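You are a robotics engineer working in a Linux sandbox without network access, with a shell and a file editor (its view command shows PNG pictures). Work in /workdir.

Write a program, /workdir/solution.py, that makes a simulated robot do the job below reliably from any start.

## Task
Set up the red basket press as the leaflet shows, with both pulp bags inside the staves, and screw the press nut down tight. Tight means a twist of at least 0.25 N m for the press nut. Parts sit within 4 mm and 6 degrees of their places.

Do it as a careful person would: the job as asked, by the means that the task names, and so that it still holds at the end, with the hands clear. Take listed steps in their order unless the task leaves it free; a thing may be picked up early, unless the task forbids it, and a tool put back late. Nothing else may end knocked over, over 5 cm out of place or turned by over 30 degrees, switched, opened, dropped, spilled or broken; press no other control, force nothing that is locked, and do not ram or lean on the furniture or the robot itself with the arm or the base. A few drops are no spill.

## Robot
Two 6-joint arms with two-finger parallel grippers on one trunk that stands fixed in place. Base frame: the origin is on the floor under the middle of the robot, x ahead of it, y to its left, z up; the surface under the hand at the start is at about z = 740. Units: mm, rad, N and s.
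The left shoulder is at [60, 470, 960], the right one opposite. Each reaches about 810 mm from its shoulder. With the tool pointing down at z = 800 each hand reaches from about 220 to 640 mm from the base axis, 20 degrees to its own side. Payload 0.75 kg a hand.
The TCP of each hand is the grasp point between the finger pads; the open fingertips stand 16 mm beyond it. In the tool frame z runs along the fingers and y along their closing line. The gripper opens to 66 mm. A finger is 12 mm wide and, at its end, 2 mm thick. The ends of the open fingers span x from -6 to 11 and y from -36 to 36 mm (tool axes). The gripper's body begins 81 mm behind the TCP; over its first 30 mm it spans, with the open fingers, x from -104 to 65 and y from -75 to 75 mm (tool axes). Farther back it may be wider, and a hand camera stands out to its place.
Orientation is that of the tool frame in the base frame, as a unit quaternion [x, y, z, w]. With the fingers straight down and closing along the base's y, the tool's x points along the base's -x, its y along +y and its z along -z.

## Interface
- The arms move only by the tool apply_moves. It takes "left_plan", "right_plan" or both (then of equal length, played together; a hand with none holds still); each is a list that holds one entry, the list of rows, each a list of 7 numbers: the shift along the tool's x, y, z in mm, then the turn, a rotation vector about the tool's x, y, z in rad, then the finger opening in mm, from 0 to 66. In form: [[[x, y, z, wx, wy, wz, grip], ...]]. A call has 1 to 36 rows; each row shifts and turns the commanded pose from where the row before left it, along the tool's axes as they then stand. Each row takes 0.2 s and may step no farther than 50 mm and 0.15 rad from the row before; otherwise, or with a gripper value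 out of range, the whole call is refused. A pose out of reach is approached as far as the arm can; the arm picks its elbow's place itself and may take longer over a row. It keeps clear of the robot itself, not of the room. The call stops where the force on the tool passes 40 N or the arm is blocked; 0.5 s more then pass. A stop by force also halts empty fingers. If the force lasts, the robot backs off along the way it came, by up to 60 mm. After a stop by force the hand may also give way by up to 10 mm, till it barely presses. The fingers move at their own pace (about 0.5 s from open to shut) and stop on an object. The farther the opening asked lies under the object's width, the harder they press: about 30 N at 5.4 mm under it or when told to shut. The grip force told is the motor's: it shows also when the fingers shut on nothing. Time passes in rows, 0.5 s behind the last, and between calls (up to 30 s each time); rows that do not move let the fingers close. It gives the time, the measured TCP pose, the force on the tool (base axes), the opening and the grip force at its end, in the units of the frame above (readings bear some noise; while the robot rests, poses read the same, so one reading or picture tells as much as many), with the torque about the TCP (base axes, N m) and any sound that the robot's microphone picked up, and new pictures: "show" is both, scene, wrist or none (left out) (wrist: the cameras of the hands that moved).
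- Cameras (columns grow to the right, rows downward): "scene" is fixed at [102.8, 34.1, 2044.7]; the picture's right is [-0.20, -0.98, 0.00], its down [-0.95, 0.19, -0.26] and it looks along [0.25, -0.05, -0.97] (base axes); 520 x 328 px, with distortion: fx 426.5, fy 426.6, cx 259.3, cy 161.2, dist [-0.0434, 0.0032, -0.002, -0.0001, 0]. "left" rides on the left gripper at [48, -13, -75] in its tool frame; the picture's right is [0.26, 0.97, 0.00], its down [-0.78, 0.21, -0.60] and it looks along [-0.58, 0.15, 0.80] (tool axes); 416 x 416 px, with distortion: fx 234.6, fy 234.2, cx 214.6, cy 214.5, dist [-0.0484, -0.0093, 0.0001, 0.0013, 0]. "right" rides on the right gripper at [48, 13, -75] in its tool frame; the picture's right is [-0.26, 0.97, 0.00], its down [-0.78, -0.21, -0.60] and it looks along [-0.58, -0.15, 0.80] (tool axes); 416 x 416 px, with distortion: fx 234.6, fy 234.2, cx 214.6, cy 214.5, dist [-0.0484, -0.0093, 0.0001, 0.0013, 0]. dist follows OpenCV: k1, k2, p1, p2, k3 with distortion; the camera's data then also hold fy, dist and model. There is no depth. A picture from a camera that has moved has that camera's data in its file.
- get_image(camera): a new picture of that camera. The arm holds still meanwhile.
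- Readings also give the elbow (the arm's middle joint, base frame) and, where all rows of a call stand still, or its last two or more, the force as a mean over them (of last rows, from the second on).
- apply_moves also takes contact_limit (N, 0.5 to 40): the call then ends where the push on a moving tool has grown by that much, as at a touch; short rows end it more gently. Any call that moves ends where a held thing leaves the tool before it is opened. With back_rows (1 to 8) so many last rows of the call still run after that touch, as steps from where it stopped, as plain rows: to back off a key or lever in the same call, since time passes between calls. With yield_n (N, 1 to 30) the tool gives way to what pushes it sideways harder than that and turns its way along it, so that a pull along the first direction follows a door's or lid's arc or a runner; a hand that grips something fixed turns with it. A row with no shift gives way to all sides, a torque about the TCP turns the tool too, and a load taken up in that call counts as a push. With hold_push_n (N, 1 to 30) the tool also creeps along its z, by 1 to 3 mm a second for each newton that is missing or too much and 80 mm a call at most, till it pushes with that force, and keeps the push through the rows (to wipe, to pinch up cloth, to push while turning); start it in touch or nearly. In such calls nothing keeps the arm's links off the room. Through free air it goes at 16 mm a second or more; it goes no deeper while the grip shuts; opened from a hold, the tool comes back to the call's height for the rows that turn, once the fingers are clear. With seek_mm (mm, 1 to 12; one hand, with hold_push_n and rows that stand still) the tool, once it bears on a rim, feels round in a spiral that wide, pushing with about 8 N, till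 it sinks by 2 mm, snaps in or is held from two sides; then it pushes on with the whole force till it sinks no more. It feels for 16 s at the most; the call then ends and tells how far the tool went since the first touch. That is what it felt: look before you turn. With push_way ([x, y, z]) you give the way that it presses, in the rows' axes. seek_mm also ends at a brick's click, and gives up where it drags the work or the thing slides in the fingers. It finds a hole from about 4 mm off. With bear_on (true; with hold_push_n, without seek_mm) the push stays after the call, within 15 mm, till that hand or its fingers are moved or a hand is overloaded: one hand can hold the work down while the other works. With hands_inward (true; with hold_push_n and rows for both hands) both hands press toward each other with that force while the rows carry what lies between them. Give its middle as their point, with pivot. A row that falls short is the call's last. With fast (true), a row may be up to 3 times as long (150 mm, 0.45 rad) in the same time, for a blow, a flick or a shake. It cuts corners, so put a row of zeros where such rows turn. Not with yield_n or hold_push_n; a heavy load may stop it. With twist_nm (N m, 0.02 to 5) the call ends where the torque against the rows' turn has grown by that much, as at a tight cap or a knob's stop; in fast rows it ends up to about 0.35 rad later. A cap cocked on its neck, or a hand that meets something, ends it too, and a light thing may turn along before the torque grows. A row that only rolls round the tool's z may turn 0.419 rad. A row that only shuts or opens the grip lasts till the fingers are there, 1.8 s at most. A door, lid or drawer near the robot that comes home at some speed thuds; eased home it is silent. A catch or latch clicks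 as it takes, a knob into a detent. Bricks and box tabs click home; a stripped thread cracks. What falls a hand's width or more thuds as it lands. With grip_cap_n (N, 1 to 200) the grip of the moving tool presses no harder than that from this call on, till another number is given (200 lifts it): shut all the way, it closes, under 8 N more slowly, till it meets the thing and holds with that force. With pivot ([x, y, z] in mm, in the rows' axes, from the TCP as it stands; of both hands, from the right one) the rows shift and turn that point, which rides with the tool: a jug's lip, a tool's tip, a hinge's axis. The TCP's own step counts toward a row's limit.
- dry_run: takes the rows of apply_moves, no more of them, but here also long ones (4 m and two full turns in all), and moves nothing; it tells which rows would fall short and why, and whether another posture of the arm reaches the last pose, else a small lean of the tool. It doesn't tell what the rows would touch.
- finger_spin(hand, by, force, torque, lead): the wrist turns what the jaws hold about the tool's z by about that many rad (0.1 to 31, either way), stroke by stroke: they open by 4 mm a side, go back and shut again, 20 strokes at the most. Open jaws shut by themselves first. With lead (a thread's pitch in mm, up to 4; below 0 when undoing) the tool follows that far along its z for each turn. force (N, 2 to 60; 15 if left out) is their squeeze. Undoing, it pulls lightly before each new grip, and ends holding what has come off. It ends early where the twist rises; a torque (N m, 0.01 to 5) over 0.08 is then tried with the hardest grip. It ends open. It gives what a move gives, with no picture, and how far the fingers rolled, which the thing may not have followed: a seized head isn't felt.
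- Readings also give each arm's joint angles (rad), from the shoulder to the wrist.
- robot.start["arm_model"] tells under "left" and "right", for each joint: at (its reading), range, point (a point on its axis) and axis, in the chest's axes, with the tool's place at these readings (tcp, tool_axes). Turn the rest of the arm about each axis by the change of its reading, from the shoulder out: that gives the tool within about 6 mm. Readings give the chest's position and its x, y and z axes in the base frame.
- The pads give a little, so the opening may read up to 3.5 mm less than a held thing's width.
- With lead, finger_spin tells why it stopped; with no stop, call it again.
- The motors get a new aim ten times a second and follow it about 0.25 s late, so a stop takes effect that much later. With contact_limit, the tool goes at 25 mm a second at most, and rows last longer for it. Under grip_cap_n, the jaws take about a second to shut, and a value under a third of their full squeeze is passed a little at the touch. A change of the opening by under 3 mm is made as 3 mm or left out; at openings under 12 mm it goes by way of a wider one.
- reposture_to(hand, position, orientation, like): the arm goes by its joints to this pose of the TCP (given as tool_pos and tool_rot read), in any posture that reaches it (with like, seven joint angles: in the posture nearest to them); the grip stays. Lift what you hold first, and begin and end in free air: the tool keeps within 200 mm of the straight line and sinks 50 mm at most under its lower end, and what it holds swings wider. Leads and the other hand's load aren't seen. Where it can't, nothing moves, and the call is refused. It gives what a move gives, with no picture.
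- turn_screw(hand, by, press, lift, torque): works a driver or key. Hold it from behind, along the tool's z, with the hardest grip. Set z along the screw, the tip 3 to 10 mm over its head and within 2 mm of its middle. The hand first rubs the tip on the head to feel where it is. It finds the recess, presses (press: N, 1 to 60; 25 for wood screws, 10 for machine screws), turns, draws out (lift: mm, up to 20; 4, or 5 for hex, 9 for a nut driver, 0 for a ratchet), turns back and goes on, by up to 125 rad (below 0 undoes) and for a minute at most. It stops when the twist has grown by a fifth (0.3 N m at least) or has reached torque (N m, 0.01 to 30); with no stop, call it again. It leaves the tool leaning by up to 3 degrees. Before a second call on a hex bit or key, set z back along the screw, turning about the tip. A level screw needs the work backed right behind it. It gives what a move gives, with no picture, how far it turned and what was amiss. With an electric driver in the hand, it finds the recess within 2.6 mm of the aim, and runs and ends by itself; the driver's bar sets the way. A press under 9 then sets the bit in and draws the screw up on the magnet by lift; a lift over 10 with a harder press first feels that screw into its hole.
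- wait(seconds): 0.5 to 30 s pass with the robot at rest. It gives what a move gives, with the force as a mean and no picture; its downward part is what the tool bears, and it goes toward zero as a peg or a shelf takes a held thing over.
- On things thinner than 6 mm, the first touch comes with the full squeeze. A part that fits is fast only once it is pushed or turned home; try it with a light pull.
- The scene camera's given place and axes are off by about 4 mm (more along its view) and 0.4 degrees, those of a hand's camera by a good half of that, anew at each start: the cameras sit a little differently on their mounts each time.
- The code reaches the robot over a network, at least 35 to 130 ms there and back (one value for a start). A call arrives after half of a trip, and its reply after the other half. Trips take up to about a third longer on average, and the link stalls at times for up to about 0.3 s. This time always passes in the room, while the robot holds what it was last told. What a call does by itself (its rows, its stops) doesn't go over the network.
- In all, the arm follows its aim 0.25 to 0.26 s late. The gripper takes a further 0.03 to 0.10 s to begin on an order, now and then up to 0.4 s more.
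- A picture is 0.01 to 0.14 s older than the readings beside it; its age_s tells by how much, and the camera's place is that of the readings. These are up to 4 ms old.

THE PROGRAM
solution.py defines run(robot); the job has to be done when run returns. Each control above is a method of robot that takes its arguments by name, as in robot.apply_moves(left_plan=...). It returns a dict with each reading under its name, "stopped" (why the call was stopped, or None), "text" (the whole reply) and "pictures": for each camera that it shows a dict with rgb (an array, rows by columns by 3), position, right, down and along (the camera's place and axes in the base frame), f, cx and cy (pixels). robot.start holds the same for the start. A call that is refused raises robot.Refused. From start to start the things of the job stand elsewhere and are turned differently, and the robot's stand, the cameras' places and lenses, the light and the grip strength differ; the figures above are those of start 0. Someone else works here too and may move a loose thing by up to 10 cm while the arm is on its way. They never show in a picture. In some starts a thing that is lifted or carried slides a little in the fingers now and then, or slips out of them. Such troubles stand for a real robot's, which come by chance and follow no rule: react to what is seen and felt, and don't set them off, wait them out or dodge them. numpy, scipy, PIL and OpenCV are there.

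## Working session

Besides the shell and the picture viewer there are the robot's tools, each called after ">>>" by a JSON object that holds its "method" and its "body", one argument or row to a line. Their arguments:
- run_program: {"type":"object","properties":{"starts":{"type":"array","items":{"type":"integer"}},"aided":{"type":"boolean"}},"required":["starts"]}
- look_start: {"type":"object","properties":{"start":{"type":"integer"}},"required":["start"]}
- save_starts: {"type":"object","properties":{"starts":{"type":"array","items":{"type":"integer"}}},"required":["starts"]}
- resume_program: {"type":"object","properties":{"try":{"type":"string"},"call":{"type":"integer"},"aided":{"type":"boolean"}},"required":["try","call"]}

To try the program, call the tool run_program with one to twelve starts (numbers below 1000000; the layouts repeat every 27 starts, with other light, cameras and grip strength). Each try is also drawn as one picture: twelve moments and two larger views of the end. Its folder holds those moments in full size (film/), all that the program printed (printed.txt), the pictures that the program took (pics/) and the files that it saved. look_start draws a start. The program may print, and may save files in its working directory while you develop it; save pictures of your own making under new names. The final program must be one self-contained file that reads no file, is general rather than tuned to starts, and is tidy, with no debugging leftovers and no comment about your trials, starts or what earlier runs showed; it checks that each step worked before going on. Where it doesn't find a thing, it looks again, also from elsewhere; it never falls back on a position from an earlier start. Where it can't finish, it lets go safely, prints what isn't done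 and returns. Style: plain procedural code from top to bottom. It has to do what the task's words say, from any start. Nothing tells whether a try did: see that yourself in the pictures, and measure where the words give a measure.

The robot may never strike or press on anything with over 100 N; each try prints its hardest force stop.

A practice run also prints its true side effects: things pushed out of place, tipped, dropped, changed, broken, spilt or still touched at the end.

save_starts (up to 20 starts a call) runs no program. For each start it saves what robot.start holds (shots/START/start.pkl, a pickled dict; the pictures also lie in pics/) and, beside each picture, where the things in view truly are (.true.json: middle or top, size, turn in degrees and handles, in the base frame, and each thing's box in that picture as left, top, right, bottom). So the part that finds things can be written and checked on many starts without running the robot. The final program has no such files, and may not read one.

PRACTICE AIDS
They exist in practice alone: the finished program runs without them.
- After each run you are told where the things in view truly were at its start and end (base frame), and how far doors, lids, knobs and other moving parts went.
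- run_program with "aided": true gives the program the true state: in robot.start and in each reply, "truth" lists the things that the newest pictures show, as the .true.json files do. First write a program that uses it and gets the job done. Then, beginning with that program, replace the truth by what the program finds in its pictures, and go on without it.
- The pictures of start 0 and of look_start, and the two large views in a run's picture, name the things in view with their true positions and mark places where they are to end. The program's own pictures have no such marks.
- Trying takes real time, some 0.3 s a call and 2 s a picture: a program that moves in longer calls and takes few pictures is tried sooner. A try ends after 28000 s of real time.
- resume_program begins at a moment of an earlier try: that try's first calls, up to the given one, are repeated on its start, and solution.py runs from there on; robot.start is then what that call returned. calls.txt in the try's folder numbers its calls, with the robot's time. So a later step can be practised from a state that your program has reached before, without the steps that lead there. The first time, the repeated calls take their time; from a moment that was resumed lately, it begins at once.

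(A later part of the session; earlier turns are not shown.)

```bash
cd /workdir && ls && wc -l dev/src/* && cat dev/build.py && cat dev/m6.py && cat dev/src/1_* dev/src/2_*
```

```text
dev
pics
runs
shots
solution.py
start0
tmp
  149 dev/src/1_geometry.py
  213 dev/src/2_models.py
  375 dev/src/3_vision.py
  132 dev/src/4_search.py
  348 dev/src/5_motion.py
   87 dev/src/6_survey.py
  211 dev/src/7_grips.py
  293 dev/src/8_handling.py
  148 dev/src/9_run.py
 1956 total
"""usage: build.py [final] [main.py]  -> solution.py (dev build keeps #D lines and adds dev/trace.py)"""
import sys,glob,re
final='final' in sys.argv[1:];extra=[a for a in sys.argv[1:] if a.endswith('.py')]
def source(final=False,extra=()):
    s=''.join(open(f).read() for f in sorted(glob.glob('/workdir/dev/src/*.py')))
    if final: return ''.join(l for l in s.splitlines(True) if not l.rstrip().endswith('#D'))
    return s+'\n\n'+open('/workdir/dev/trace.py').read()+''.join('\n\n'+open(f).read() for f in extra)
if __name__=='__main__':
    s=source(final,extra);compile(s,'solution.py','exec');open('/workdir/solution.py','w').write(s);print(len(s.splitlines()),'lines')
main = run
def run(robot): traced(robot, main)
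"""Sets up the basket press: bags, staves, hoop, plate, block, washer and nut.

Every part has a mesh. The meshes are fitted to the edges in the pictures, and one Kalman filter keeps
the poses of the parts together with the errors of the arms and of the cameras. Grips and paths are
chosen against that model, and each step is checked by sight or touch before the next one begins.
Units: mm, rad, N. Poses are 4 x 4 matrices; twists are (shift, turn) in the moving frame.
"""
from contextlib import suppress
from itertools import cycle, islice

import cv2
import numpy as np
from scipy.linalg import block_diag
from scipy.sparse.csgraph import dijkstra
from scipy.spatial.distance import cdist
from scipy.spatial.transform import Rotation

PI = np.pi
DEG = PI / 180
TABLE = 740.0
HANDS = ('left', 'right')
OTHER = {'left': 'right', 'right': 'left'}
RANDOM = np.random.default_rng(0)
norm = np.linalg.norm


class Trouble(Exception):
    """A step did not go as it should."""


def require(condition, complaint):
    if not condition:
        raise Trouble(complaint)


# ---------------------------------------------------------------- poses

def shift(x=0.0, y=0.0, z=0.0):
    p = np.stack(np.broadcast_arrays(x, y, z), -1)
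    T = np.tile(np.eye(4), p.shape[:-1] + (1, 1))
    T[..., :3, 3] = p
    return T


def spin(axis, angle):
    """A turn about 'x', 'y' or 'z'."""
    i, j = {'x': (1, 2), 'y': (2, 0), 'z': (0, 1)}[axis]
    T = np.tile(np.eye(4), np.shape(angle) + (1, 1))
    T[..., i, i] = T[..., j, j] = np.cos(angle)
    T[..., j, i] = np.sin(angle)
    T[..., i, j] = -np.sin(angle)
    return T


def pose(rotation, position):
    T = np.eye(4)
    T[:3, :3], T[:3, 3] = rotation, position
    return T


def inverse(T):
    return np.linalg.inv(T)


def apply(T, points):
    """Points (n x 3) moved by one pose, or by each of many."""
    return np.asarray(points, float) @ np.swapaxes(T[..., :3, :3], -1, -2) + (T[:3, 3] if T.ndim == 2 else T[..., None, :3, 3])


def from_twist(v):
    return pose(Rotation.from_rotvec(v[3:]).as_matrix(), v[:3])


def to_twist(T):
    return np.r_[T[:3, 3], Rotation.from_matrix(T[:3, :3]).as_rotvec()]


def adjoint(T):
    R = T[:3, :3]
    return np.block([[R, np.cross(T[:3, 3], R.T).T], [np.zeros((3, 3)), R]])


def unit(v):
    return v / (norm(v, axis=-1, keepdims=True) + 1e-12)


def yaw_of(T):
    return np.arctan2(T[1, 0], T[0, 0])


def wrap(angle, period=2 * PI):
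    return (angle + period / 2) % period - period / 2


def pointing(heading, tilt):
    """The tool pointing down, its fingers leaning by tilt toward heading and closing across it."""
    return spin('z', heading) @ spin('y', PI - np.asarray(tilt))


def combinations(*values):
    return [a.ravel() for a in np.meshgrid(*values, indexing='ij')]


# ---------------------------------------------------------------- the arms

SHOULDER = {'left': np.array([60.0, 470, 960]), 'right': np.array([60.0, -470, 960])}
AXES = 'zyyzyz'
LINKS = np.array([[0, 0, 0], [59.55, 0, 300], [0, 0, 200], [0, 0, 100], [0, 0, 104.75], [0, 0, 95.0]])
UPPER_ARM, FOREARM, WRIST = np.hypot(59.55, 300), 300.0, 199.75
CROOK = np.arctan2(59.55, 300)
LOWEST = np.array([-2.9, -1.5, CROOK + 0.2, -2.6, 0.28, -2.93])
HIGHEST = np.array([2.9, 1.205, 2.75, 2.6, 2.1, 2.93])


def link_poses(hand, q):
    """The frames of the six joints and of the TCP."""
    T, frames = shift(*SHOULDER[hand]), []
    for j in range(6):
        frames.append(T @ spin(AXES[j], q[..., j]))
        T = frames[-1] @ shift(*LINKS[j])
    return frames + [T]


def forward(hand, q):
    return link_poses(hand, q)[-1]


def jacobian(hand, q):
    """The TCP's twist for a turn of each joint."""
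    frames = link_poses(hand, q)
    back = inverse(frames[-1])
    return np.stack([adjoint(back @ F)[:, 3 + 'xyz'.index(a)] for F, a in zip(frames, AXES)], 1)


def solve_joints(hand, T):
    """Joint angles for TCP poses, with the wrist bent downward; out of reach the elbow is straight."""
    w = T[..., :3, 3] - WRIST * T[..., :3, 2] - SHOULDER[hand]
    waist = np.arctan2(w[..., 1], w[..., 0])
    bend = np.arccos(np.clip(((w * w).sum(-1) - UPPER_ARM ** 2 - FOREARM ** 2) / (2 * UPPER_ARM * FOREARM), -1, 1))
    shoulder = (np.arctan2(np.hypot(w[..., 0], w[..., 1]), w[..., 2]) - CROOK
                - np.arctan2(FOREARM * np.sin(bend), UPPER_ARM + FOREARM * np.cos(bend)))
    M = spin('y', -shoulder - bend - CROOK) @ spin('z', -waist) @ T
    return np.stack([waist, shoulder, bend + CROOK, np.arctan2(M[..., 1, 2], M[..., 0, 2]),
                     np.arccos(np.clip(M[..., 2, 2], -1, 1)), np.arctan2(M[..., 2, 1], -M[..., 2, 0])], -1)


def joint_room(q):
    """How far the joints stay inside their usable ranges."""
    return np.minimum(q - LOWEST, HIGHEST - q).min(-1)


# ---------------------------------------------------------------- meshes

def loft(loops):
    """Quads between closed loops that run anticlockwise, up the outside and in over the top."""
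    a = np.array(loops, float)
    b = np.roll(a, -1, 1)
    return np.stack([a[:-1], b[:-1], b[1:], a[1:]], 2).reshape(-1, 4, 3)


def level(outline, z):
    return np.c_[outline, np.full(len(outline), z)]


def circle(r, n, phase=0.0):
    a = np.arange(n) * 2 * PI / n + phase
    return r * np.c_[np.cos(a), np.sin(a)]


def rectangle(x0, x1, y0, y1):
    return np.array([[x1, y1], [x0, y1], [x0, y0], [x1, y0]], float)


def lathe(profile, n=32, phase=0.0):
    return loft([level(circle(r, n, phase), z) for r, z in profile])


def prism(outline, z0, z1):
    middle = outline * 0 + outline.mean(0)
    return loft([level(middle, z0), level(outline, z0), level(outline, z1), level(middle, z1)])


def box(x0, x1, y0, y1, z0, z1):
    return prism(rectangle(x0, x1, y0, y1), z0, z1)


def around(quads, n):
    return np.concatenate([apply(spin('z', 2 * PI * i / n), quads) for i in range(n)])


def normals(quads):
    return unit(np.cross(quads[:, 2] - quads[:, 0], quads[:, 3] - quads[:, 1]))


def mesh(*pieces):
    """Faces and edges from pieces: (quads, colours of tops and sides, how far their edges are trusted)."""
    quads = np.concatenate([p[0] for p in pieces])
    colours = np.concatenate([np.tile(np.array(p[1], float), (len(p[0]), 1, 1)) for p in pieces])
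    colour = colours[:, 1] + (colours[:, 0] - colours[:, 1]) * np.maximum(normals(quads)[:, 2:], 0)
    trust = np.concatenate([np.full(len(p[0]), p[2]) for p in pieces])
    shared = {}
    for face, corners in enumerate(np.round(quads + 1e-4, 2)):
        for k in range(4):
            a, b = tuple(corners[k]), tuple(corners[(k + 1) % 4])
            if a != b:
                shared.setdefault((min(a, b), max(a, b)), []).append(face)
    ends = np.array(list(shared))
    faces = np.array([(f[0], f[-1]) for f in shared.values()])
    sides = normals(quads)[faces]
    flat = np.where(faces[:, 0] == faces[:, 1], 0, (sides[:, 0] * sides[:, 1]).sum(1))
    keep = (flat < 0.9999) & (trust[faces].max(1) > 0)
    return dict(quads=quads, colour=colour, ends=ends[keep], sides=sides[keep], sharp=flat[keep] < 0.75,
                trust=trust[faces].max(1)[keep])


def merged(placed):
    """One mesh from (mesh, pose) pairs."""
    moved = [dict(m, quads=apply(T, m['quads']), ends=apply(T, m['ends']), sides=m['sides'] @ T[:3, :3].T) for m, T in placed]
    return {key: np.concatenate([m[key] for m in moved]) for key in moved[0]}


def slab(x0, x1, y0, y1, z0, z1, inner=-1e3, outer=1e3, lean=0.0):
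    """A solid for clearance checks: a box, cut to the ring between two radii and leant about y."""
    return np.array([x0, y0, z0]), np.array([x1, y1, z1]), inner, outer, lean


def ring(inner, outer, z0, z1):
    return slab(-1e3, 1e3, -1e3, 1e3, z0, z1, inner or -1e3, outer)


def surface_points(quads, spacing):
    """Points on the quads, about that far apart."""
    points = []
    for a, b, c, d in quads:
        u, v = combinations(*[np.linspace(0, 1, int(max(norm(p - q), norm(r - s)) / spacing * 1.5) + 2)
                              for p, q, r, s in ((a, b, d, c), (a, d, b, c))])
        points.append(np.c_[(1 - u) * (1 - v), u * (1 - v), u * v, (1 - u) * v] @ np.array([a, b, c, d]))
    points = np.concatenate(points)
    points = points[np.argsort(-norm(points - points.mean(0), axis=1))]
    return points[np.unique(np.round(points / spacing), axis=0, return_index=True)[1]]


# ---------------------------------------------------------------- the parts of the press

WOOD, BLACK = (150, 118, 85), (38, 38, 45)
RED, DULL_RED, BRIGHT_RED = ((165, 90, 82), (84, 19, 12)), ((108, 55, 51),) * 2, ((175, 88, 76), (115, 45, 30))
OAK, PINE, WALNUT = ((222, 156, 92), (134, 81, 22)), ((240, 190, 133), (175, 130, 78)), ((81, 48, 27), (61, 30, 7))
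IRON, BRASS, STEEL = ((86, 80, 78), (38, 25, 16)), ((252, 178, 55), (152, 100, 27)), ((200, 188, 178),) * 2
CLOTH, VARNISH = ((245, 218, 172), (195, 170, 140)), ((130, 88, 68), (66, 36, 9))
PAPER, HOLE, SEAM = ((232, 215, 199),) * 2, ((48, 13, 9),) * 2, ((165, 130, 90),) * 2
FLOOR, RIM, SOCKET_RADIUS, SPINDLE_TOP = 30.0, 56.0, 56.3, 190.0
STAVE_LENGTH, BAG_HEIGHT, LEAFLET_LEAN = 110.0, 70.0, 0.497
RACK_SLOTS = shift(*combinations(66 * np.arange(-1.5, 2), 50.0 * np.arange(-1, 2), [8.0]))


def base_mesh():
    corner, t = 1 / np.cos(PI / 12), np.tan(PI / 12)
    cell = np.array([[65.6, 65.6 * t], [47.8, 47.8 * t], [47.8, -47.8 * t], [65.6, -65.6 * t]])
    socket = rectangle(SOCKET_RADIUS - 5.45, SOCKET_RADIUS + 5.45, -11, 11)
    return mesh((lathe([(96.2, 28.5), (96.2, 46)], 48), RED, 0.15), (lathe([(96.2, 46), (92.7, 46)], 48), RED, 0.6),
                (lathe([(92.7, 46), (92.7, 23.5)], 48), RED, 0.15), (lathe([(92.7, 23.5), (0, 23.5)], 48), DULL_RED, 0),
                (lathe([(65.6 * corner, 23.5), (65.6 * corner, RIM)], 12, PI / 12), RED, 0.15),
                (lathe([(47.8 * corner, RIM), (47.8 * corner, 23.5)], 12, PI / 12), RED, 0),
                (around(loft([level(cell, RIM), level(socket, RIM)]), 12), RED, 1),
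                (around(loft([level(socket, RIM), level(socket, FLOOR)]), 12), HOLE, 0),
                (box(-4.4, 4.4, -47.8, 47.8, FLOOR, 42), RED, 0),
                (lathe([(5.7, 42), (5.7, SPINDLE_TOP), (0, SPINDLE_TOP)], 24), STEEL, 0.3),
                (around(lathe([(6, 4), (6, 7), (0, 7)], 6) + [117, 0, 0], 3), STEEL, 0.1),
                (around(lathe([(14, 0), (14, 4), (0, 4)], 8) + [117, 0, 0], 3), DULL_RED, 0))


def bag_mesh():
    a = np.linspace(-1, 1, 17) * np.arccos(8.5 / 45.4)
    outline = 45.4 * np.c_[np.cos(a), np.sin(a)] - [26.7, 0]
    foot = [(0, 0), (0.8, 0), (0.95, 2.5), (0.95, 4.5), (1, 12)]
    loops = [level(outline * size + [26.7, 0], z) for size, z in foot + [(size, BAG_HEIGHT - z) for size, z in foot[::-1]]]
    return mesh(*[(loft(loops[a:b + 1]), colours, 0.5) for a, b, colours in
                  ((0, 2, CLOTH), (2, 3, SEAM), (3, 6, CLOTH), (6, 7, SEAM), (7, 9, CLOTH))])


def stave_mesh():
    def outline(x, y, bevel):
        half = np.array([[x, y - bevel], [x - bevel, y], [bevel - x, y], [-x, y - bevel]])
        return np.r_[half, -half]
    end, full = outline(4, 9.5, 0.3), outline(5, 10.5, 1)
    return mesh((loft([level(0 * end, 0), level(end, 0), level(full, 1.5), level(full, STAVE_LENGTH - 1.5),
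                       level(end, STAVE_LENGTH), level(0 * end, STAVE_LENGTH)]), OAK, 1))


def bore(r, height, colours=HOLE):
    return lathe([(r, height), (r, 0)], 24), colours, 1


def nut_mesh():
    ball = lathe([(6.8 * np.sin(t), -6.8 * np.cos(t)) for t in np.linspace(0, PI, 7)], 12) + [23.5, 0, 0]
    neck = apply(spin('y', PI / 2), lathe([(5, 13), (5, 23.5)], 10))
    return mesh((lathe([(6.5, 0), (14, 0), (14, 22), (6.5, 22)], 24), BRIGHT_RED, 1), bore(6.5, 22),
                (around(np.concatenate([ball, neck]) + [0, 0, 13.7], 4), BRIGHT_RED, 1))


# For each kind: its mesh, its solids and the turn about z that leaves it the same (0: any).
KINDS = {
    'base': (base_mesh(), [ring(0, 96, 0, FLOOR), ring(92, 96, 0, 46), ring(47.5, 67, 0, RIM), ring(0, 6, 0, SPINDLE_TOP),
                           slab(-4.5, 4.5, -48, 48, 0, 42), ring(0, 131, 0, 9), slab(-120, -90, -6, 6, 20, 40)], 2 * PI),
    'bag': (bag_mesh(), [slab(8.2, 46, -46, 46, 0, BAG_HEIGHT, outer=45.2)], 2 * PI),
    'stave': (stave_mesh(), [slab(-5, 5, -10.5, 10.5, 0, STAVE_LENGTH)], PI),
    'hoop': (mesh((lathe([(68, 0), (68, 22), (53.6, 22), (53.6, 19)], 48), IRON, 1),
                  (lathe([(53.6, 19), (64, 19), (64, 0), (68, 0)], 48), IRON, 0)),
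             [ring(64, 68, 0, 22), ring(53.6, 68, 19, 22)], 0),
    'plate': (mesh((lathe([(6.7, 0), (45, 0), (45, 14), (20, 14), (20, 50), (6.7, 50)], 36), PINE, 1), bore(6.7, 50, WALNUT)),
              [ring(0, 45, 0, 14), ring(0, 20, 0, 50)], 0),
    'block': (mesh((box(-18, 18, -44, 44, 0, 24), VARNISH, 1), (lathe([(6.8, 24.05), (0, 24.05)], 20), HOLE, 1)),
              [slab(-18, 18, -44, 44, 0, 24)], PI),
    'washer': (mesh((lathe([(6.5, 0), (17, 0), (17, 6), (6.5, 6)]), BRASS, 1), bore(6.5, 6, WALNUT)),
               [ring(0, 17, 0, 6)], 0),
    'stand': (mesh((box(-20, 20, -20, 20, 0, 6), WALNUT, 1), (lathe([(9, 6), (9, 16), (0, 16)], 12), WALNUT, 0)),
              [ring(0, 28, 0, 6), ring(0, 9, 0, 16)], PI / 2),
    'nut': (nut_mesh(), [ring(0, 14, 0, 22), slab(-31, 31, -6, 6, 7, 20.5, inner=19), slab(-6, 6, -31, 31, 7, 20.5, inner=19)], PI / 2),
    'rack': (mesh((box(-114.5, 114.5, -77.5, 77.5, 0, 8), WALNUT, 0.2),
                  *[(box(x - 15.5, x + 15.5, -77.5, 77.5, 8, 30), WALNUT, 0.2) for x in 66 * np.arange(-1.5, 2)]),
             [slab(-115, 115, -78, 78, 0, 30)], PI),
    'leaflet': (mesh((apply(spin('y', LEAFLET_LEAN), box(0, 2, -210, 210, 0, 304)), PAPER, 0.3)),
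                [slab(0, 6, -212, 212, 0, 306, lean=LEAFLET_LEAN), slab(0, 185, -212, 212, 0, 4)], 2 * PI),
}
KINDS = {kind: dict(zip(('mesh', 'solids', 'period'), entry)) for kind, entry in KINDS.items()}
for entry in KINDS.values():
    corners = entry['mesh']['quads'].reshape(-1, 3)
    entry['middle'] = (corners.min(0) + corners.max(0)) / 2
    entry['radius'] = norm(corners - entry['middle'], axis=1).max()
    low, high = corners.min(0), corners.max(0)
    entry['marks'] = np.c_[tuple(combinations(*np.c_[low, high][:2] * 0.7, [0, 6, min(high[2], 45)]))]


# ---------------------------------------------------------------- the shape of the hands

# Cross-sections of a finger: z, x from, x to, and y from, y to beyond half the opening.
FINGER = np.array([[-81, -24, 22, 7, 30], [-67, -26, 24, 7, 28], [-59, -32, 28, 7, 27], [-51, -28, 31, 6, 27],
                   [-39, -22.5, 24, 5, 24], [-8, -8.5, 17, 2, 11], [16, 1.5, 12, 0, 2.5]])
PAD = np.array([5.0, 0, 7])
FINGER_SKIN = loft([level(rectangle(*s[1:]), s[0]) for s in FINGER])
FINGER_POINTS = np.r_[surface_points(FINGER_SKIN[:16], 10), surface_points(FINGER_SKIN[16:], 6.5)]
HAND_BALLS = np.array([[x, y, -97, 19] for x in (-14, 8) for y in np.linspace(-58, 58, 6)]
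                      + [[-50, 0, -110, 20], [-80, -9, -112, 26], [-80, 9, -112, 26], [0, 0, -135, 38], [0, 0, -170, 34],
                         [0, 0, -200, 34], [30, 0, -100, 14]], float)
CAMERA_BALL = {'left': [53, -14, -83, 17], 'right': [53, 14, -83, 17]}


def hand_balls(hand, gap):
    """Centres (in the tool frame, for one opening or many) and radii of balls that cover the hand."""
    finger = level(FINGER_POINTS, 0)
    balls = np.r_[finger, finger * [1, -1, 1, 1], HAND_BALLS, [CAMERA_BALL[hand]]]
    side = np.r_[np.repeat([0.5, -0.5], len(finger)), np.zeros(len(HAND_BALLS) + 1)]
    return balls[:, :3] + np.multiply.outer(gap, side)[..., None] * [0, 1, 0], balls[:, 3]


def hand_quads(gap):
    """What a hand hides from a camera, a little oversize."""
    sections = FINGER + [0, -1.2, 1.2, -1.2, 1.2] + np.r_[np.zeros((6, 5)), [[1.5, 0, 0, 0, 0]]]
    fingers = [loft([level(rectangle(x0, x1, *sorted((side * (gap / 2 + y0), side * (gap / 2 + y1)))), z)
                     for z, x0, x1, y0, y1 in sections]) for side in (1, -1)]
    return np.concatenate(fingers + [box(-32, 26, -75, 75, -113, -82), box(-104, -32, -24, 24, -135, -88),
                                     box(-30, 30, -35, 35, -215, -113), box(26, 66, -28, 28, -110, -84)])
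```

```bash
cd /workdir && cat dev/src/7_*
```

```text
# ---------------------------------------------------------------- grips

TILTS = np.arange(-40, 86, 5) * DEG
HANDOVER_COST, DETOUR_COST = 2.0, 7.0
NO_PLAN = dict(cost=np.inf)


def grip_set(kind, x, y, z, heading, tilt, width, cost):
    """Tool poses in the part's frame that put the pads at these points, less those where the hand would meet the part."""
    x, y, z, heading, tilt, width, cost = np.broadcast_arrays(x, y, z, heading, tilt, width, cost)
    T = shift(x, y, z) @ pointing(heading, tilt) @ shift(*-PAD)
    fits = np.ones(len(T), bool)
    for hand in HANDS:
        centres, radii = hand_balls(hand, width + 3.0)
        fits &= (distance_to(KINDS[kind], apply(T, centres).reshape(-1, 3)).reshape(len(T), -1) - 1.2 * radii).min(1) > 0
    return some(dict(T=T, width=width, cost=cost), fits)


def some(grips, which):
    return {key: value[which] for key, value in grips.items()}


def joined(*sets):
    return {key: np.concatenate([grips[key] for grips in sets]) for key in sets[0]}


def stave_grips():
    narrow, tilt, depth = combinations([0, 1], TILTS, [6, 10, 15, 22, 30, 45, 55])
    cost = 3 * narrow + np.maximum(2 * (tilt - 0.2), 0) + 6 * np.maximum(0.1 - tilt, 0) + 0.6 * np.maximum(14 - depth, 0)
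    return grip_set('stave', 0, 0, STAVE_LENGTH - depth, (1 - narrow) * PI / 2, tilt, 10.0 + 11 * narrow, cost)


def bag_grips():
    end, turned, tilt, offset, depth = combinations([1, -1], [0, 1], TILTS[8:-3], [14, 17, 20, 24], [10, 15])
    thickness = np.sqrt(45.2 ** 2 - (offset - 8 * np.sin(tilt) - 5 * np.cos(tilt)) ** 2) - 8.2
    cost = 0.4 * (offset - 14) + 2 * tilt + 0.3 * (15 - depth) + 2 * turned
    return grip_set('bag', 8.2 + thickness / 2, end * offset, BAG_HEIGHT - depth, turned * PI - end * PI / 2,
                    tilt * (1 - 2 * turned), thickness, cost)


def hoop_grips():
    side, tilt, depth = combinations([1, -1], TILTS[6:-3], [4, 7])
    return grip_set('hoop', 60.8, side * depth * np.sin(tilt), 22 - depth * np.cos(tilt), side * PI / 2, tilt, 15.5,
                    3 * np.abs(tilt - 0.1) + 0.3 * (depth - 4))


def middle_grips(kind, width, heights, heading=0.0):
    """Grips across a part's axis, with the pads at one of these heights, the best first."""
    tilt, k = combinations(TILTS[4:-2], range(len(heights)))
    return grip_set(kind, 0, 0, np.array(heights)[k], heading, tilt, width, 2 * np.abs(tilt - 0.15) + 0.7 * k)


GRIPS = {'stave': stave_grips(), 'bag': bag_grips(), 'hoop': hoop_grips(), 'plate': middle_grips('plate', 40.0, [38, 42]),
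         'block': middle_grips('block', 36.0, [15, 19], PI / 2), 'washer': middle_grips('washer', 34.0, [4, 7, 10]),
         'nut': middle_grips('nut', 28.0, [19, 22, 24, 26], PI / 4)}
GIVING_GRIPS = some(dict(GRIPS['stave'], cost=0.3 * GRIPS['stave']['cost']), apply(GRIPS['stave']['T'], [PAD])[:, 0, 2] < STAVE_LENGTH - 40)


def variants(name, any_turn=False):
    """The turns that leave a part looking the same."""
    return spin('z', np.arange(0, 2 * PI - 0.01, PI / 12 if any_turn else kind_of(name)['period'] or PI / 12))


def strain(q):
    """A toll for a nearly straight elbow or wrist and for joints near their ends."""
    return 14 * np.maximum(0.95 - q[..., 2], 0) + 14 * np.maximum(0.6 - q[..., 4], 0) + 10 * np.maximum(0.15 - joint_room(q), 0)


def way_costs(hand, way, width, slack, but, least=1.5):
    """The cost of each of n ways (steps x n tool poses) for fingers that are open by slack, and shut at its first pose."""
    cost = np.where(reachable(hand, way).all(0), strain(joints_for(hand, way)).max(0), np.inf)
    room = np.where(cost < np.inf, np.inf, least)
    for T, extra in [(way[0], 0)] + [(step, slack) for step in way]:
        k = room > least
        room[k] = np.minimum(room[k], hand_room(hand, T[k], np.minimum(width[k] + extra, 66), but))
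    return cost + np.where(room > least, 0.25 * np.maximum(7 - room, 0) ** 2, np.inf)


def best_of(cost, turns):
    """For each grip, the least of its costs over the part's turns, and that turn."""
    cost = cost.reshape(len(turns), -1)
    return cost.min(0), turns[cost.argmin(0)]


def cheapest(plans):
    return min([NO_PLAN, *plans], key=lambda plan: plan['cost'])


def hover_height(name, at, T):
    """How far above these tool poses the fingers are well clear of a part that lies at that pose."""
    return apply(at, kind_of(name)['points'])[:, 2].max() + 26 - apply(T, [PAD])[..., 0, 2]


def holder(name):
    return THINGS[name]['parent'] if THINGS[name]['parent'] in HANDS and name in parts() else None


def grips_for(hand, name, grips, at=None):
    """Those of the grips in which this hand can pick the part up, each with the turn of the part's frame that it is
    meant for; of a part that is held, the grip that it is held in."""
    if at is None and holder(name):
        held = dict(T=inverse(THINGS[name]['T']), width=ARMS[holder(name)]['held width'], cost=0.0, start=np.eye(4))
        return some({key: np.array([value]) for key, value in held.items()}, np.array([holder(name) == hand]))
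    at, turns = where(name) if at is None else at, variants(name)
    T = (at @ turns[:, None] @ grips['T']).reshape(-1, 4, 4)
    way = shift(z=np.outer([0, 0.3, 0.6, 1], hover_height(name, at, T))) @ T
    cost, start = best_of(way_costs(hand, way, np.tile(grips['width'], len(turns)), 14, [name]), turns)
    return some(dict(grips, cost=grips['cost'] + cost, start=start), cost < np.inf)


def place_costs(hand, name, grips, goal, way, least=1.5):
    """For each grip, the cost of setting the part down by way of poses in the goal's frame, and the part's turn there."""
    turns = variants(name, name == 'nut')
    T = goal @ way[:, None] @ (turns[:, None] @ grips['T']).reshape(-1, 4, 4)
    return best_of(way_costs(hand, T, np.tile(grips['width'], len(turns)), 6, [name], least), turns)


def direct_plan(name, goal, way, at=None):
    """The cheapest way for one hand to take the part to the goal."""
    plans = []
    for hand in HANDS:
        grips = grips_for(hand, name, GRIPS[name.split()[0]], at)
        if len(grips['T']):
            cost, turn = place_costs(hand, name, grips, goal, way, -1 if at is None and holder(name) else 1.5)
            grips.update(cost=grips['cost'] + cost, turn=turn)
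            plans.append(dict(some(grips, grips['cost'].argmin()), name=name, hand=hand))
    return cheapest(plans)


def hands_apart(giver, give, taker, take, gap):
    """The clearance between two hands at these poses, and as either of them backs off."""
    (a, ra), (b, rb) = hand_balls(giver, gap), hand_balls(taker, gap)
    a, b = apply(give, a), apply(take, b)
    backs = np.r_[np.outer([0, 20, 45], take[:3, 2]), -np.outer([20, 45], give[:3, 2])]
    return min((cdist(a + back, b) - ra[:, None] - rb).min() for back in backs)


def meeting_pose(name, giver, give, take):
    """A pose in the air at which one hand can pass the part to the other."""
    x, y, z, yaw, lean, roll = RANDOM.uniform([300, -80, 900, -PI, -0.8, -0.5], [470, 120, 1000, PI, 0.8, 0.5], (4000, 6)).T
    poses = shift(x, y, z) @ spin('z', yaw) @ spin('x', lean) @ spin('y', roll)
    cost, joints = 1.5 * (np.abs(lean) + np.abs(roll)) + (z - 900) / 100, {}
    for hand, grip in ((giver, give), (OTHER[giver], take)):
        way = poses @ grip @ shift(z=np.array([[0.0], [-55]]))
        joints[hand] = q = joints_for(hand, way)
        cost = cost + np.where(reachable(hand, way).all(0), strain(q).max(0) + 0.4 * np.abs(q[0, :, 3:]).sum(1), np.inf)
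    for k in np.argsort(cost)[:20]:
        (a, ra), (b, rb) = arm_balls(giver, joints[giver][0, k]), arm_balls(OTHER[giver], joints[OTHER[giver]][1, k])
        apart = (norm(a[:, None] - b, axis=2) - ra[:, None] - rb).min()
        if cost[k] < np.inf and apart > 12 and min(arm_room(h, joints[h][:, k], [OTHER[h], name]).min() for h in HANDS) > 25:
            return poses[k]
    return None


def handover_plan(name, goal, way, giver):
    """The cheapest way for one hand to take a stave by its middle and the other to take it on to the goal."""
    gives, takes, turns = grips_for(giver, name, GIVING_GRIPS), GRIPS['stave'], variants(name)
    if not len(gives['T']):
        return NO_PLAN
    there = place_costs(OTHER[giver], name, takes, goal, way)[0] + takes['cost']
    i, k, t = combinations(range(len(gives['T'])), np.flatnonzero(there < np.inf), range(len(turns)))
    give, take = inverse(turns)[t] @ gives['T'][i], takes['T'][k]
    facing = (give[:, :3, 2] * take[:, :3, 2]).sum(1)
    cost = HANDOVER_COST + gives['cost'][i] + there[k] + 6 * np.maximum(facing, 0) ** 2
    pairs = [j for j in np.argsort(cost) if facing[j] < 0.5][:500]
    rooms = [hands_apart(giver, give[j], OTHER[giver], take[j], 30) for j in pairs]
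    for total, j in sorted((cost[j] + 0.3 * max(18 - room, 0), j) for j, room in zip(pairs, rooms) if room > 7)[:60:5]:
        meeting = meeting_pose(name, giver, give[j], take[j])
        if meeting is not None:
            return dict(some(gives, i[j]), cost=total, name=name, hand=giver, meeting=meeting,
                        take=dict(some(takes, k[j]), start=turns[t[j]]))
    return NO_PLAN


def free_spots(name):
    """Poses on the table round the front of the base at which the part would have room, the roomiest first."""
    x, y, yaw = RANDOM.uniform([280, -280, -PI], [where('base')[0, 3], 300, PI], (150, 3)).T
    middles = np.c_[x, y + where('base')[1, 3], np.full(len(x), TABLE + 15)]
    room = clearance(middles, [name, 'table'], 120) - norm(kind_of(name)['points'][:, :2] - kind_of(name)['middle'][:2], axis=1).max()
    spots = shift(*middles.T) @ spin('z', yaw) @ shift(*-kind_of(name)['middle'][:2], -15)
    return [spots[k] for k in np.argsort(-np.minimum(room, 55), kind='stable') if room[k] > 20]


def detour_plan(name, goal, way):
    """The cheapest way to a spot on the table from which the part can be taken on to the goal in a new grip."""
    best = NO_PLAN
    for count, spot in enumerate(free_spots(name)[:40]):
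        plan = direct_plan(name, spot, shift(z=[0, 15, 35]))
        if plan['cost'] + DETOUR_COST < best['cost']:
            onward = direct_plan(name, goal, way, spot)['cost'] if goal is not None else 0
            best = cheapest([best, dict(plan, spot=spot, cost=plan['cost'] + onward + DETOUR_COST)])
        if best['cost'] < DETOUR_COST + 2 + count:
            break
    return best


def best_plan(names, goal, way):
    """Which of the parts to take to the goal, and how; the earlier ones are preferred."""
    plans = []
    for count, name in enumerate(names):
        plans.append(direct_plan(name, goal, way))
        if name in STAVES and plans[-1]['cost'] > HANDOVER_COST + 1.5:
            plans += [handover_plan(name, goal, way, giver) for giver in HANDS]
        if name in STAVES and cheapest(plans)['cost'] < 6 + 2 * count:
            break
    if cheapest(plans)['cost'] > DETOUR_COST + (14 if names[0] in STAVES else 5):
        plans += [detour_plan(name, goal, way) for name in names[:2]]
    require(cheapest(plans) is not NO_PLAN, f'no hand can bring the {names[0]} to its place')
    return cheapest(plans)
```

```bash
cd /workdir && cat dev/src/8_*
```

```text
# ---------------------------------------------------------------- picking up and setting down

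def grip_spread(name, along, turn):
    """The covariance of a held part that may have slid between the pads."""
    return spread([along, 0.25, along, 0.012, turn, 0.012], inverse(THINGS[name]['T']) @ shift(*PAD))


def observe_held(view, name):
    """Observes a held part, which may have kept still in the fingers or slid."""
    kept, slid = (measure(view, name, grip_spread(name, *sd)) for sd in ((0.8, 0.025), (4, 0.15)))
    fit = slid if convincing(slid) and (not convincing(kept) or slid['match'] > kept['match'] + 0.03) else kept
    if convincing(fit):
        accept(fit)
    return convincing(fit)


def take_hold(hand, name, grip):
    """Shuts the fingers on the part, which they centre."""
    if norm(miss_of(hand, where(name) @ grip['T'])) > 2:
        settle(hand, where(name) @ grip['T'], tries=2)
    off = to_twist(shift(*-PAD) @ inverse(where(hand)) @ where(name) @ grip['T'] @ shift(*PAD))
    require(norm(off[:3]) < 6, f'the fingers did not get round the {name}')
    set_grip(hand, 0, grip_cap_n=15 if name in BAGS else 200)
    log('  shut', hand, name, ARMS[hand]['gap'], grip['width'], off, NOW['reply'][hand + '_grasp_force'])  #D
    require(abs(ARMS[hand]['gap'] + 1.5 - grip['width']) < 4.5, f'the fingers did not shut on the {name}')
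    put(name, hand, shift(*PAD) @ from_twist(off * [1, 0, 1, 0, 1, 0]) @ shift(*-PAD) @ inverse(grip['T']), np.zeros((6, 6)))
    loosen(name, grip_spread(name, 1.5, 0.03))
    ARMS[hand]['held width'] = ARMS[hand]['gap']


def pick(plan):
    """Looks at the part from above its grip, takes it and lifts it."""
    hand, name = plan['hand'], plan['name']
    relabel(name, plan['start'])
    above = shift(z=hover_height(name, where(name), where(name) @ plan['T']))
    travel(hand, joints_for(hand, above @ where(name) @ plan['T']), grip=min(plan['width'] + 14, 66))
    view = look(hand)
    require(observe(view, name) or THINGS[name]['parent'] == 'rack' and 'rack' in view['bearings'], f'the {name} is not where it was')
    settle(hand, shift(z=-8) @ above @ where(name) @ plan['T'], within=2)
    descend(hand, where(name) @ plan['T'], 7)
    take_hold(hand, name, plan)
    glide(hand, above @ where(hand))
    if name not in STAVES:
        observe_held(look(hand), name)


def hand_over(plan):
    """Passes the part to the other hand in the air."""
    name, giver, taker, take = plan['name'], plan['hand'], OTHER[plan['hand']], plan['take']
    back = shift(z=-55)
    relabel(name, take['start'])
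    carry(name, plan['meeting'])
    travel(taker, joints_for(taker, where(name) @ take['T'] @ back), grip=take['width'] + 22)
    require(observe_held(look(taker), name), f'the {name} is not in the hand as it was')
    glide(taker, where(name) @ take['T'])
    take_hold(taker, name, take)
    set_grip(giver, ARMS[giver]['held width'] + 22)
    glide(giver, where(giver) @ back)


def tool_pose_for(name, T):
    """Where the hand has to be for the part that it holds to be at T."""
    return T @ inverse(THINGS[name]['T'])


def carry(name, T):
    travel(holder(name), joints_for(holder(name), tool_pose_for(name, T)))


def poise(name, T, within, tries):
    """Settles a held part so that its foot is where the pose T has it."""
    settle(holder(name), tool_pose_for(name, T), THINGS[name]['T'][:3, 3], within, tries)


def let_go(name, parent, T, cov, wider=8):
    """Opens the fingers a little and lifts them clear of a part that should then have the pose T."""
    hand = holder(name)
    put(name, parent, T, cov)
    set_grip(hand, ARMS[hand]['held width'] + wider)
    glide(hand, shift(z=max(hover_height(name, where(name), where(hand)) + 5, 25)) @ where(hand))
    require(observe(look(hand), name) or inspect(name), f'the {name} is not where it was let go')


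def set_down(plan):
    """Stands a held part on the table."""
    name, T = plan['name'], plan['spot'] @ plan['turn']
    carry(name, shift(z=35) @ T)
    require(observe_held(look(holder(name)), name), f'the {name} is not in the hand as it was')
    poise(name, shift(z=8) @ T, 2, 2)
    descend(holder(name), tool_pose_for(name, shift(z=-2) @ T))
    let_go(name, 'table', T, table_spread(name, T, 4, 0.06))


# ---------------------------------------------------------------- setting a part into the press

# For each kind: how far above its seat it meets what it goes into or onto, how deep it is felt in, how far above
# the seat it is let go, and poses on its way there, the last one first.
SEATING = {'bag': (26, 8, 3, shift([0, 0, 15], 0, [3, 32, 48])), 'stave': (26, 8, 7, shift([0, 0, 0, 16], 0, [8, 22, 36, 48])),
           'hoop': (19, 5, 19, shift(z=[16, 25, 50, 85])), 'plate': (90, 8, 4, shift(z=[6, 40, 70, 105])),
           'block': (40, 8, 4, shift(z=[4, 25, 55])), 'washer': (16, 6, 6, shift(z=[6, 30])),
           'nut': (10, 0, 0, np.r_[spin('z', np.array([0, -20, -40]) * DEG), shift(z=[25])])}
SEATING = {kind: dict(zip(('mouth', 'depth', 'drop', 'way'), entry)) for kind, entry in SEATING.items()}
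AIMS = [(0, 0), (0, -1), (0, 1), (0, 0), (1, -2.5), (-1, 2.5), (0, 0), (-2, -1), (2, 1), (0, 0), (0, 4), (0, -4), (-2.5, 2), (2.5, -2)]


def off_seat(name, seat):
    """How far a part's foot is beside and above a seat on the base, and by what angle it leans."""
    T = inverse(where('base') @ seat) @ where(name)
    return norm(T[:2, 3]), T[2, 3], np.arccos(min(T[2, 2], 1))


def sits(name, seat):
    beside, above, lean = off_seat(name, seat)
    return not holder(name) and beside < 4 and abs(above) < (12.5 if name == 'nut' else 8) and lean < 6 * DEG


def doubt_of(name):
    """The covariance of a part's foot beside the base."""
    H = where(name)[:3, :3] @ relative(name, 'base')[1][:3]
    return H @ NOW['cov'] @ H.T


def sight(name, enough):
    """Looks at a held part over the base, with the other hand's camera too, till its place is known well enough."""
    hand = holder(name)
    observe(look(hand), name, grip_spread(name, 0.5, 0.015))
    for _ in range(2):
        state('sighted')  #D
        if np.sqrt(np.trace(doubt_of(name)[:2, :2])) < enough:
            break
        view = look_at(OTHER[hand], apply(where(name), kind_of(name)['marks']), 150, but=[name], doubt=doubt_of(name))
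        if view:
            observe(view, name)


def feel_in(name, seat, turn, mouth, depth):
    """Lowers a held part this deep into or onto something whose mouth lies so far above the seat. It touches lightly
    and stirs; if it does not go in, it is lifted, looked at and aimed a little differently."""
    hand = holder(name)

    def height():
        return off_seat(name, seat)[1] - mouth

    poise(name, where('base') @ seat @ shift(z=mouth + 10) @ turn, 2.5, 1)
    for x, y in islice(NOW['aims'], 3):
        poise(name, where('base') @ seat @ shift(z=mouth + 6) @ turn, 2, 2)
        sight(name, 0.75)
        aim = where('base') @ seat @ shift(x, y, mouth + 3)
        poise(name, aim @ turn, 0.55, 4)
        state('poised')  #D
        stalls = 0
        for push in range(7):
            start = height()
            descend(hand, shift(z=-3.5 if push else -5 - start) @ where(hand))
            state('pushed')  #D
            if height() > -4.5 and push < 3:
                stir(hand, THINGS[name]['T'][:3, 3], 3 + min(push, 1), aim[:3, 3])
                state('stirred')  #D
            if height() < -depth:
                return
            stalls = stalls + 1 if push and start - height() < 1.2 else 0
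            if stalls > (height() < -2.5):
                break
        glide(hand, shift(z=12 - height()) @ where(hand))
    raise Trouble(f'the {name} would not go in')


def set_in(name, seat, turn):
    """Takes a part that is held over its seat down into it and lets it go."""
    hand, fit = holder(name), SEATING[name.split()[0]]
    glide(hand, tool_pose_for(name, where('base') @ seat @ shift(z=fit['mouth'] + 15) @ turn))
    feel_in(name, seat, turn, fit['mouth'], fit['depth'])
    rest = off_seat(name, seat)[1] - fit['drop']
    if rest > 15:
        glide(hand, tool_pose_for(name, where('base') @ seat @ shift(z=fit['drop']) @ turn), 6)
    elif rest > 2:
        descend(hand, shift(z=-rest) @ where(hand))
    state('down')  #D
    play = 0.4 if name in STAVES else 1.5
    let_go(name, 'base', seat @ turn, spread([play, play, 0.5, 0.02, 0.02, 0.04]))
    state('seated')  #D


# ---------------------------------------------------------------- the nut

NUT_SEAT, PITCH = 180.0, 1.75


def turning_grips(firm):
    """Across the hub or two opposite balls; for a firm twist the hand stands behind the balls, so that they wedge."""
    balls = grip_set('nut', 0, 0, 13.7, 18 * DEG * firm, TILTS[8:-3], 59.0, 2 * np.abs(TILTS[8:-3] - 0.3) + (0 if firm else 4))
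    balls['T'] = balls['T'] @ shift(z=4)
    hub = dict(GRIPS['nut'], cost=1.5 * GRIPS['nut']['cost'] + 6 * firm)
    return joined(*[dict(grips, T=turn @ grips['T']) for turn in variants('nut') for grips in (balls, hub)])


def start_nut(seat, turn):
    """Presses the held nut on the spindle's end and turns it onto the thread."""
    hand = holder('nut')
    poise('nut', where('base') @ seat @ shift(z=20) @ turn, 2.5, 1)
    poise('nut', where('base') @ seat @ shift(z=16) @ turn, 2, 2)
    sight('nut', 0.4)
    poise('nut', where('base') @ seat @ shift(z=13) @ turn, 0.55, 4)
    state('poised')  #D
    descend(hand, shift(z=8.5 - off_seat('nut', seat)[1]) @ where(hand))
    descend(hand, shift(z=-4) @ where(hand))
    stir(hand, THINGS['nut']['T'][:3, 3], 2, apply(where('base'), seat[:3, 3]))
    state('stirred')  #D
    turns = spin('z', -np.arange(10, 91, 10) * DEG) @ turn
    way = tool_pose_for('nut', where('base') @ seat @ shift(z=7.5) @ turns)
    easy = way_costs(hand, shift(z=np.array([[0], [25]])) @ way, np.full(len(way), 28.0), 18, ['nut'], 0) < 6
    turns = turns[:max(np.cumprod(easy).sum(), 4)]
    follow(hand, joints_for(hand, way[:len(turns)]), 15)
    state('turned')  #D
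    let_go('nut', 'base', seat @ shift(z=10) @ turns[-1], spread([1, 1, 2, 0.04, 0.04, 0.08]), 18)
    state('seated')  #D


def nut_height():
    return THINGS['nut']['T'][2, 3]


def watch_nut(hand):
    """Looks at the nut, which can only have turned on its thread."""
    view, sd, fits = look(hand), [0.4, 0.4, 1.5, 0.01, 0.01, 0.1], []
    for T in shift(z=nut_height()) @ spin('z', yaw_of(THINGS['nut']['T']) + np.array([0, 1, -1, 2, -2, 3]) * PI / 12):
        put('nut', 'base', T, spread(sd))
        fit = measure(view, 'nut')
        fits += [dict(fit, T=T)] if convincing(fit) else []
        if fits and fits[0]['match'] > 0.72:
            break
    if fits:
        fit = max(fits, key=lambda fit: fit['match'] - 0.003 * fit['surprise'])
        put('nut', 'base', fit['T'], spread(sd))
        accept(fit)
    require(fits or inspect('nut', spread([0, 0, 0, 0, 0, 0.3])), 'the nut is not on the spindle')
    log('NUT', to_twist(THINGS['nut']['T']) * [1, 1, 1, 57.3, 57.3, 57.3])  #D


def turning_plan(firm):
    """The hand, grip and sweep for the next stroke at the nut: a long one while it runs freely, else a firm one."""
    grips, plans = turning_grips(firm), []
    for hand in HANDS:
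        cost = 0
        for sweep in np.arange(0, 16 if firm else 91, 15) * DEG:
            way = (where('nut') @ spin('z', -sweep) @ shift(z=[0, 25]))[:, None] @ grips['T']
            cost = np.maximum(cost, way_costs(hand, way, grips['width'], 38, ['nut'], 0) + 2 * parked(hand))
            total = grips['cost'] + cost + (8 * (PI / 2 - sweep) if sweep else np.inf)
            plans.append(dict(some(dict(grips, cost=total), total.argmin()), hand=hand, sweep=sweep))
    require(cheapest(plans) is not NO_PLAN, 'no hand can turn the nut')
    p = cheapest(plans); log('TURNING', p['hand'], 'cost %.1f tilt %d w %d sweep %d' % (p['cost'], np.arccos(-p['T'][2, 2]) / DEG, p['width'], p['sweep'] / DEG + .5), joints_for(p['hand'], where('nut') @ p['T']))  #D
    return cheapest(plans)


def stroke(plan, firm):
    """Grips the nut from just above and turns it. Tells whether the twist rose to its limit with the nut in the fingers."""
    hand, T = plan['hand'], where('nut') @ plan['T']
    settle(hand, shift(z=16) @ T, within=1.2)
    descend(hand, T, 5)
    set_grip(hand, 0)
    turns = where('base') @ spin('z', -np.linspace(0, plan['sweep'] + 0.1 * firm, 11)[1:]) @ inverse(where('base'))
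    follow(hand, joints_for(hand, turns @ where(hand)), 30, twist_nm=0.55 if firm else 0.35)
    stopped, held = NOW['reply']['stopped'] or '', abs(ARMS[hand]['gap'] - plan['width']) < 6
    turned = yaw_of(where(hand) @ inverse(T))
    log('STROKE', round(turned / DEG), held, ARMS[hand]['gap'], NOW['reply'][hand + '_torque'], stopped[:70])  #D
    THINGS['nut']['T'] = shift(z=PITCH * turned / (2 * PI)) @ THINGS['nut']['T'] @ spin('z', turned)
    set_grip(hand, 66)
    glide(hand, shift(z=26) @ where(hand), 25)
    return held and 'torque' in stopped


def screw_down():
    """Turns the nut from grip to grip till it bears on the washer and gives no more under a firm twist."""
    heights, firm = [], False
    while len(heights) < 8 or heights[-8] - heights[-1] > 0.3:
        plan = turning_plan(firm)
        hand, planned = plan['hand'], where('nut')
        park(OTHER[hand])
        travel(hand, joints_for(hand, shift(z=32) @ planned @ plan['T']), grip=66)
        watch_nut(hand)
        heights.append(nut_height())
        before = where('nut')
        if abs(yaw_of(inverse(planned) @ before)) > 10 * DEG:
            continue
        resisted = stroke(plan, firm)
        if resisted:
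            watch_nut(hand)
            if firm and nut_height() < NUT_SEAT + 1.5 and abs(yaw_of(inverse(before) @ where('nut'))) < 5 * DEG:
                return
        firm = resisted and nut_height() < NUT_SEAT + 1.5
    raise Trouble('the nut does not go down its thread and get tight')
```

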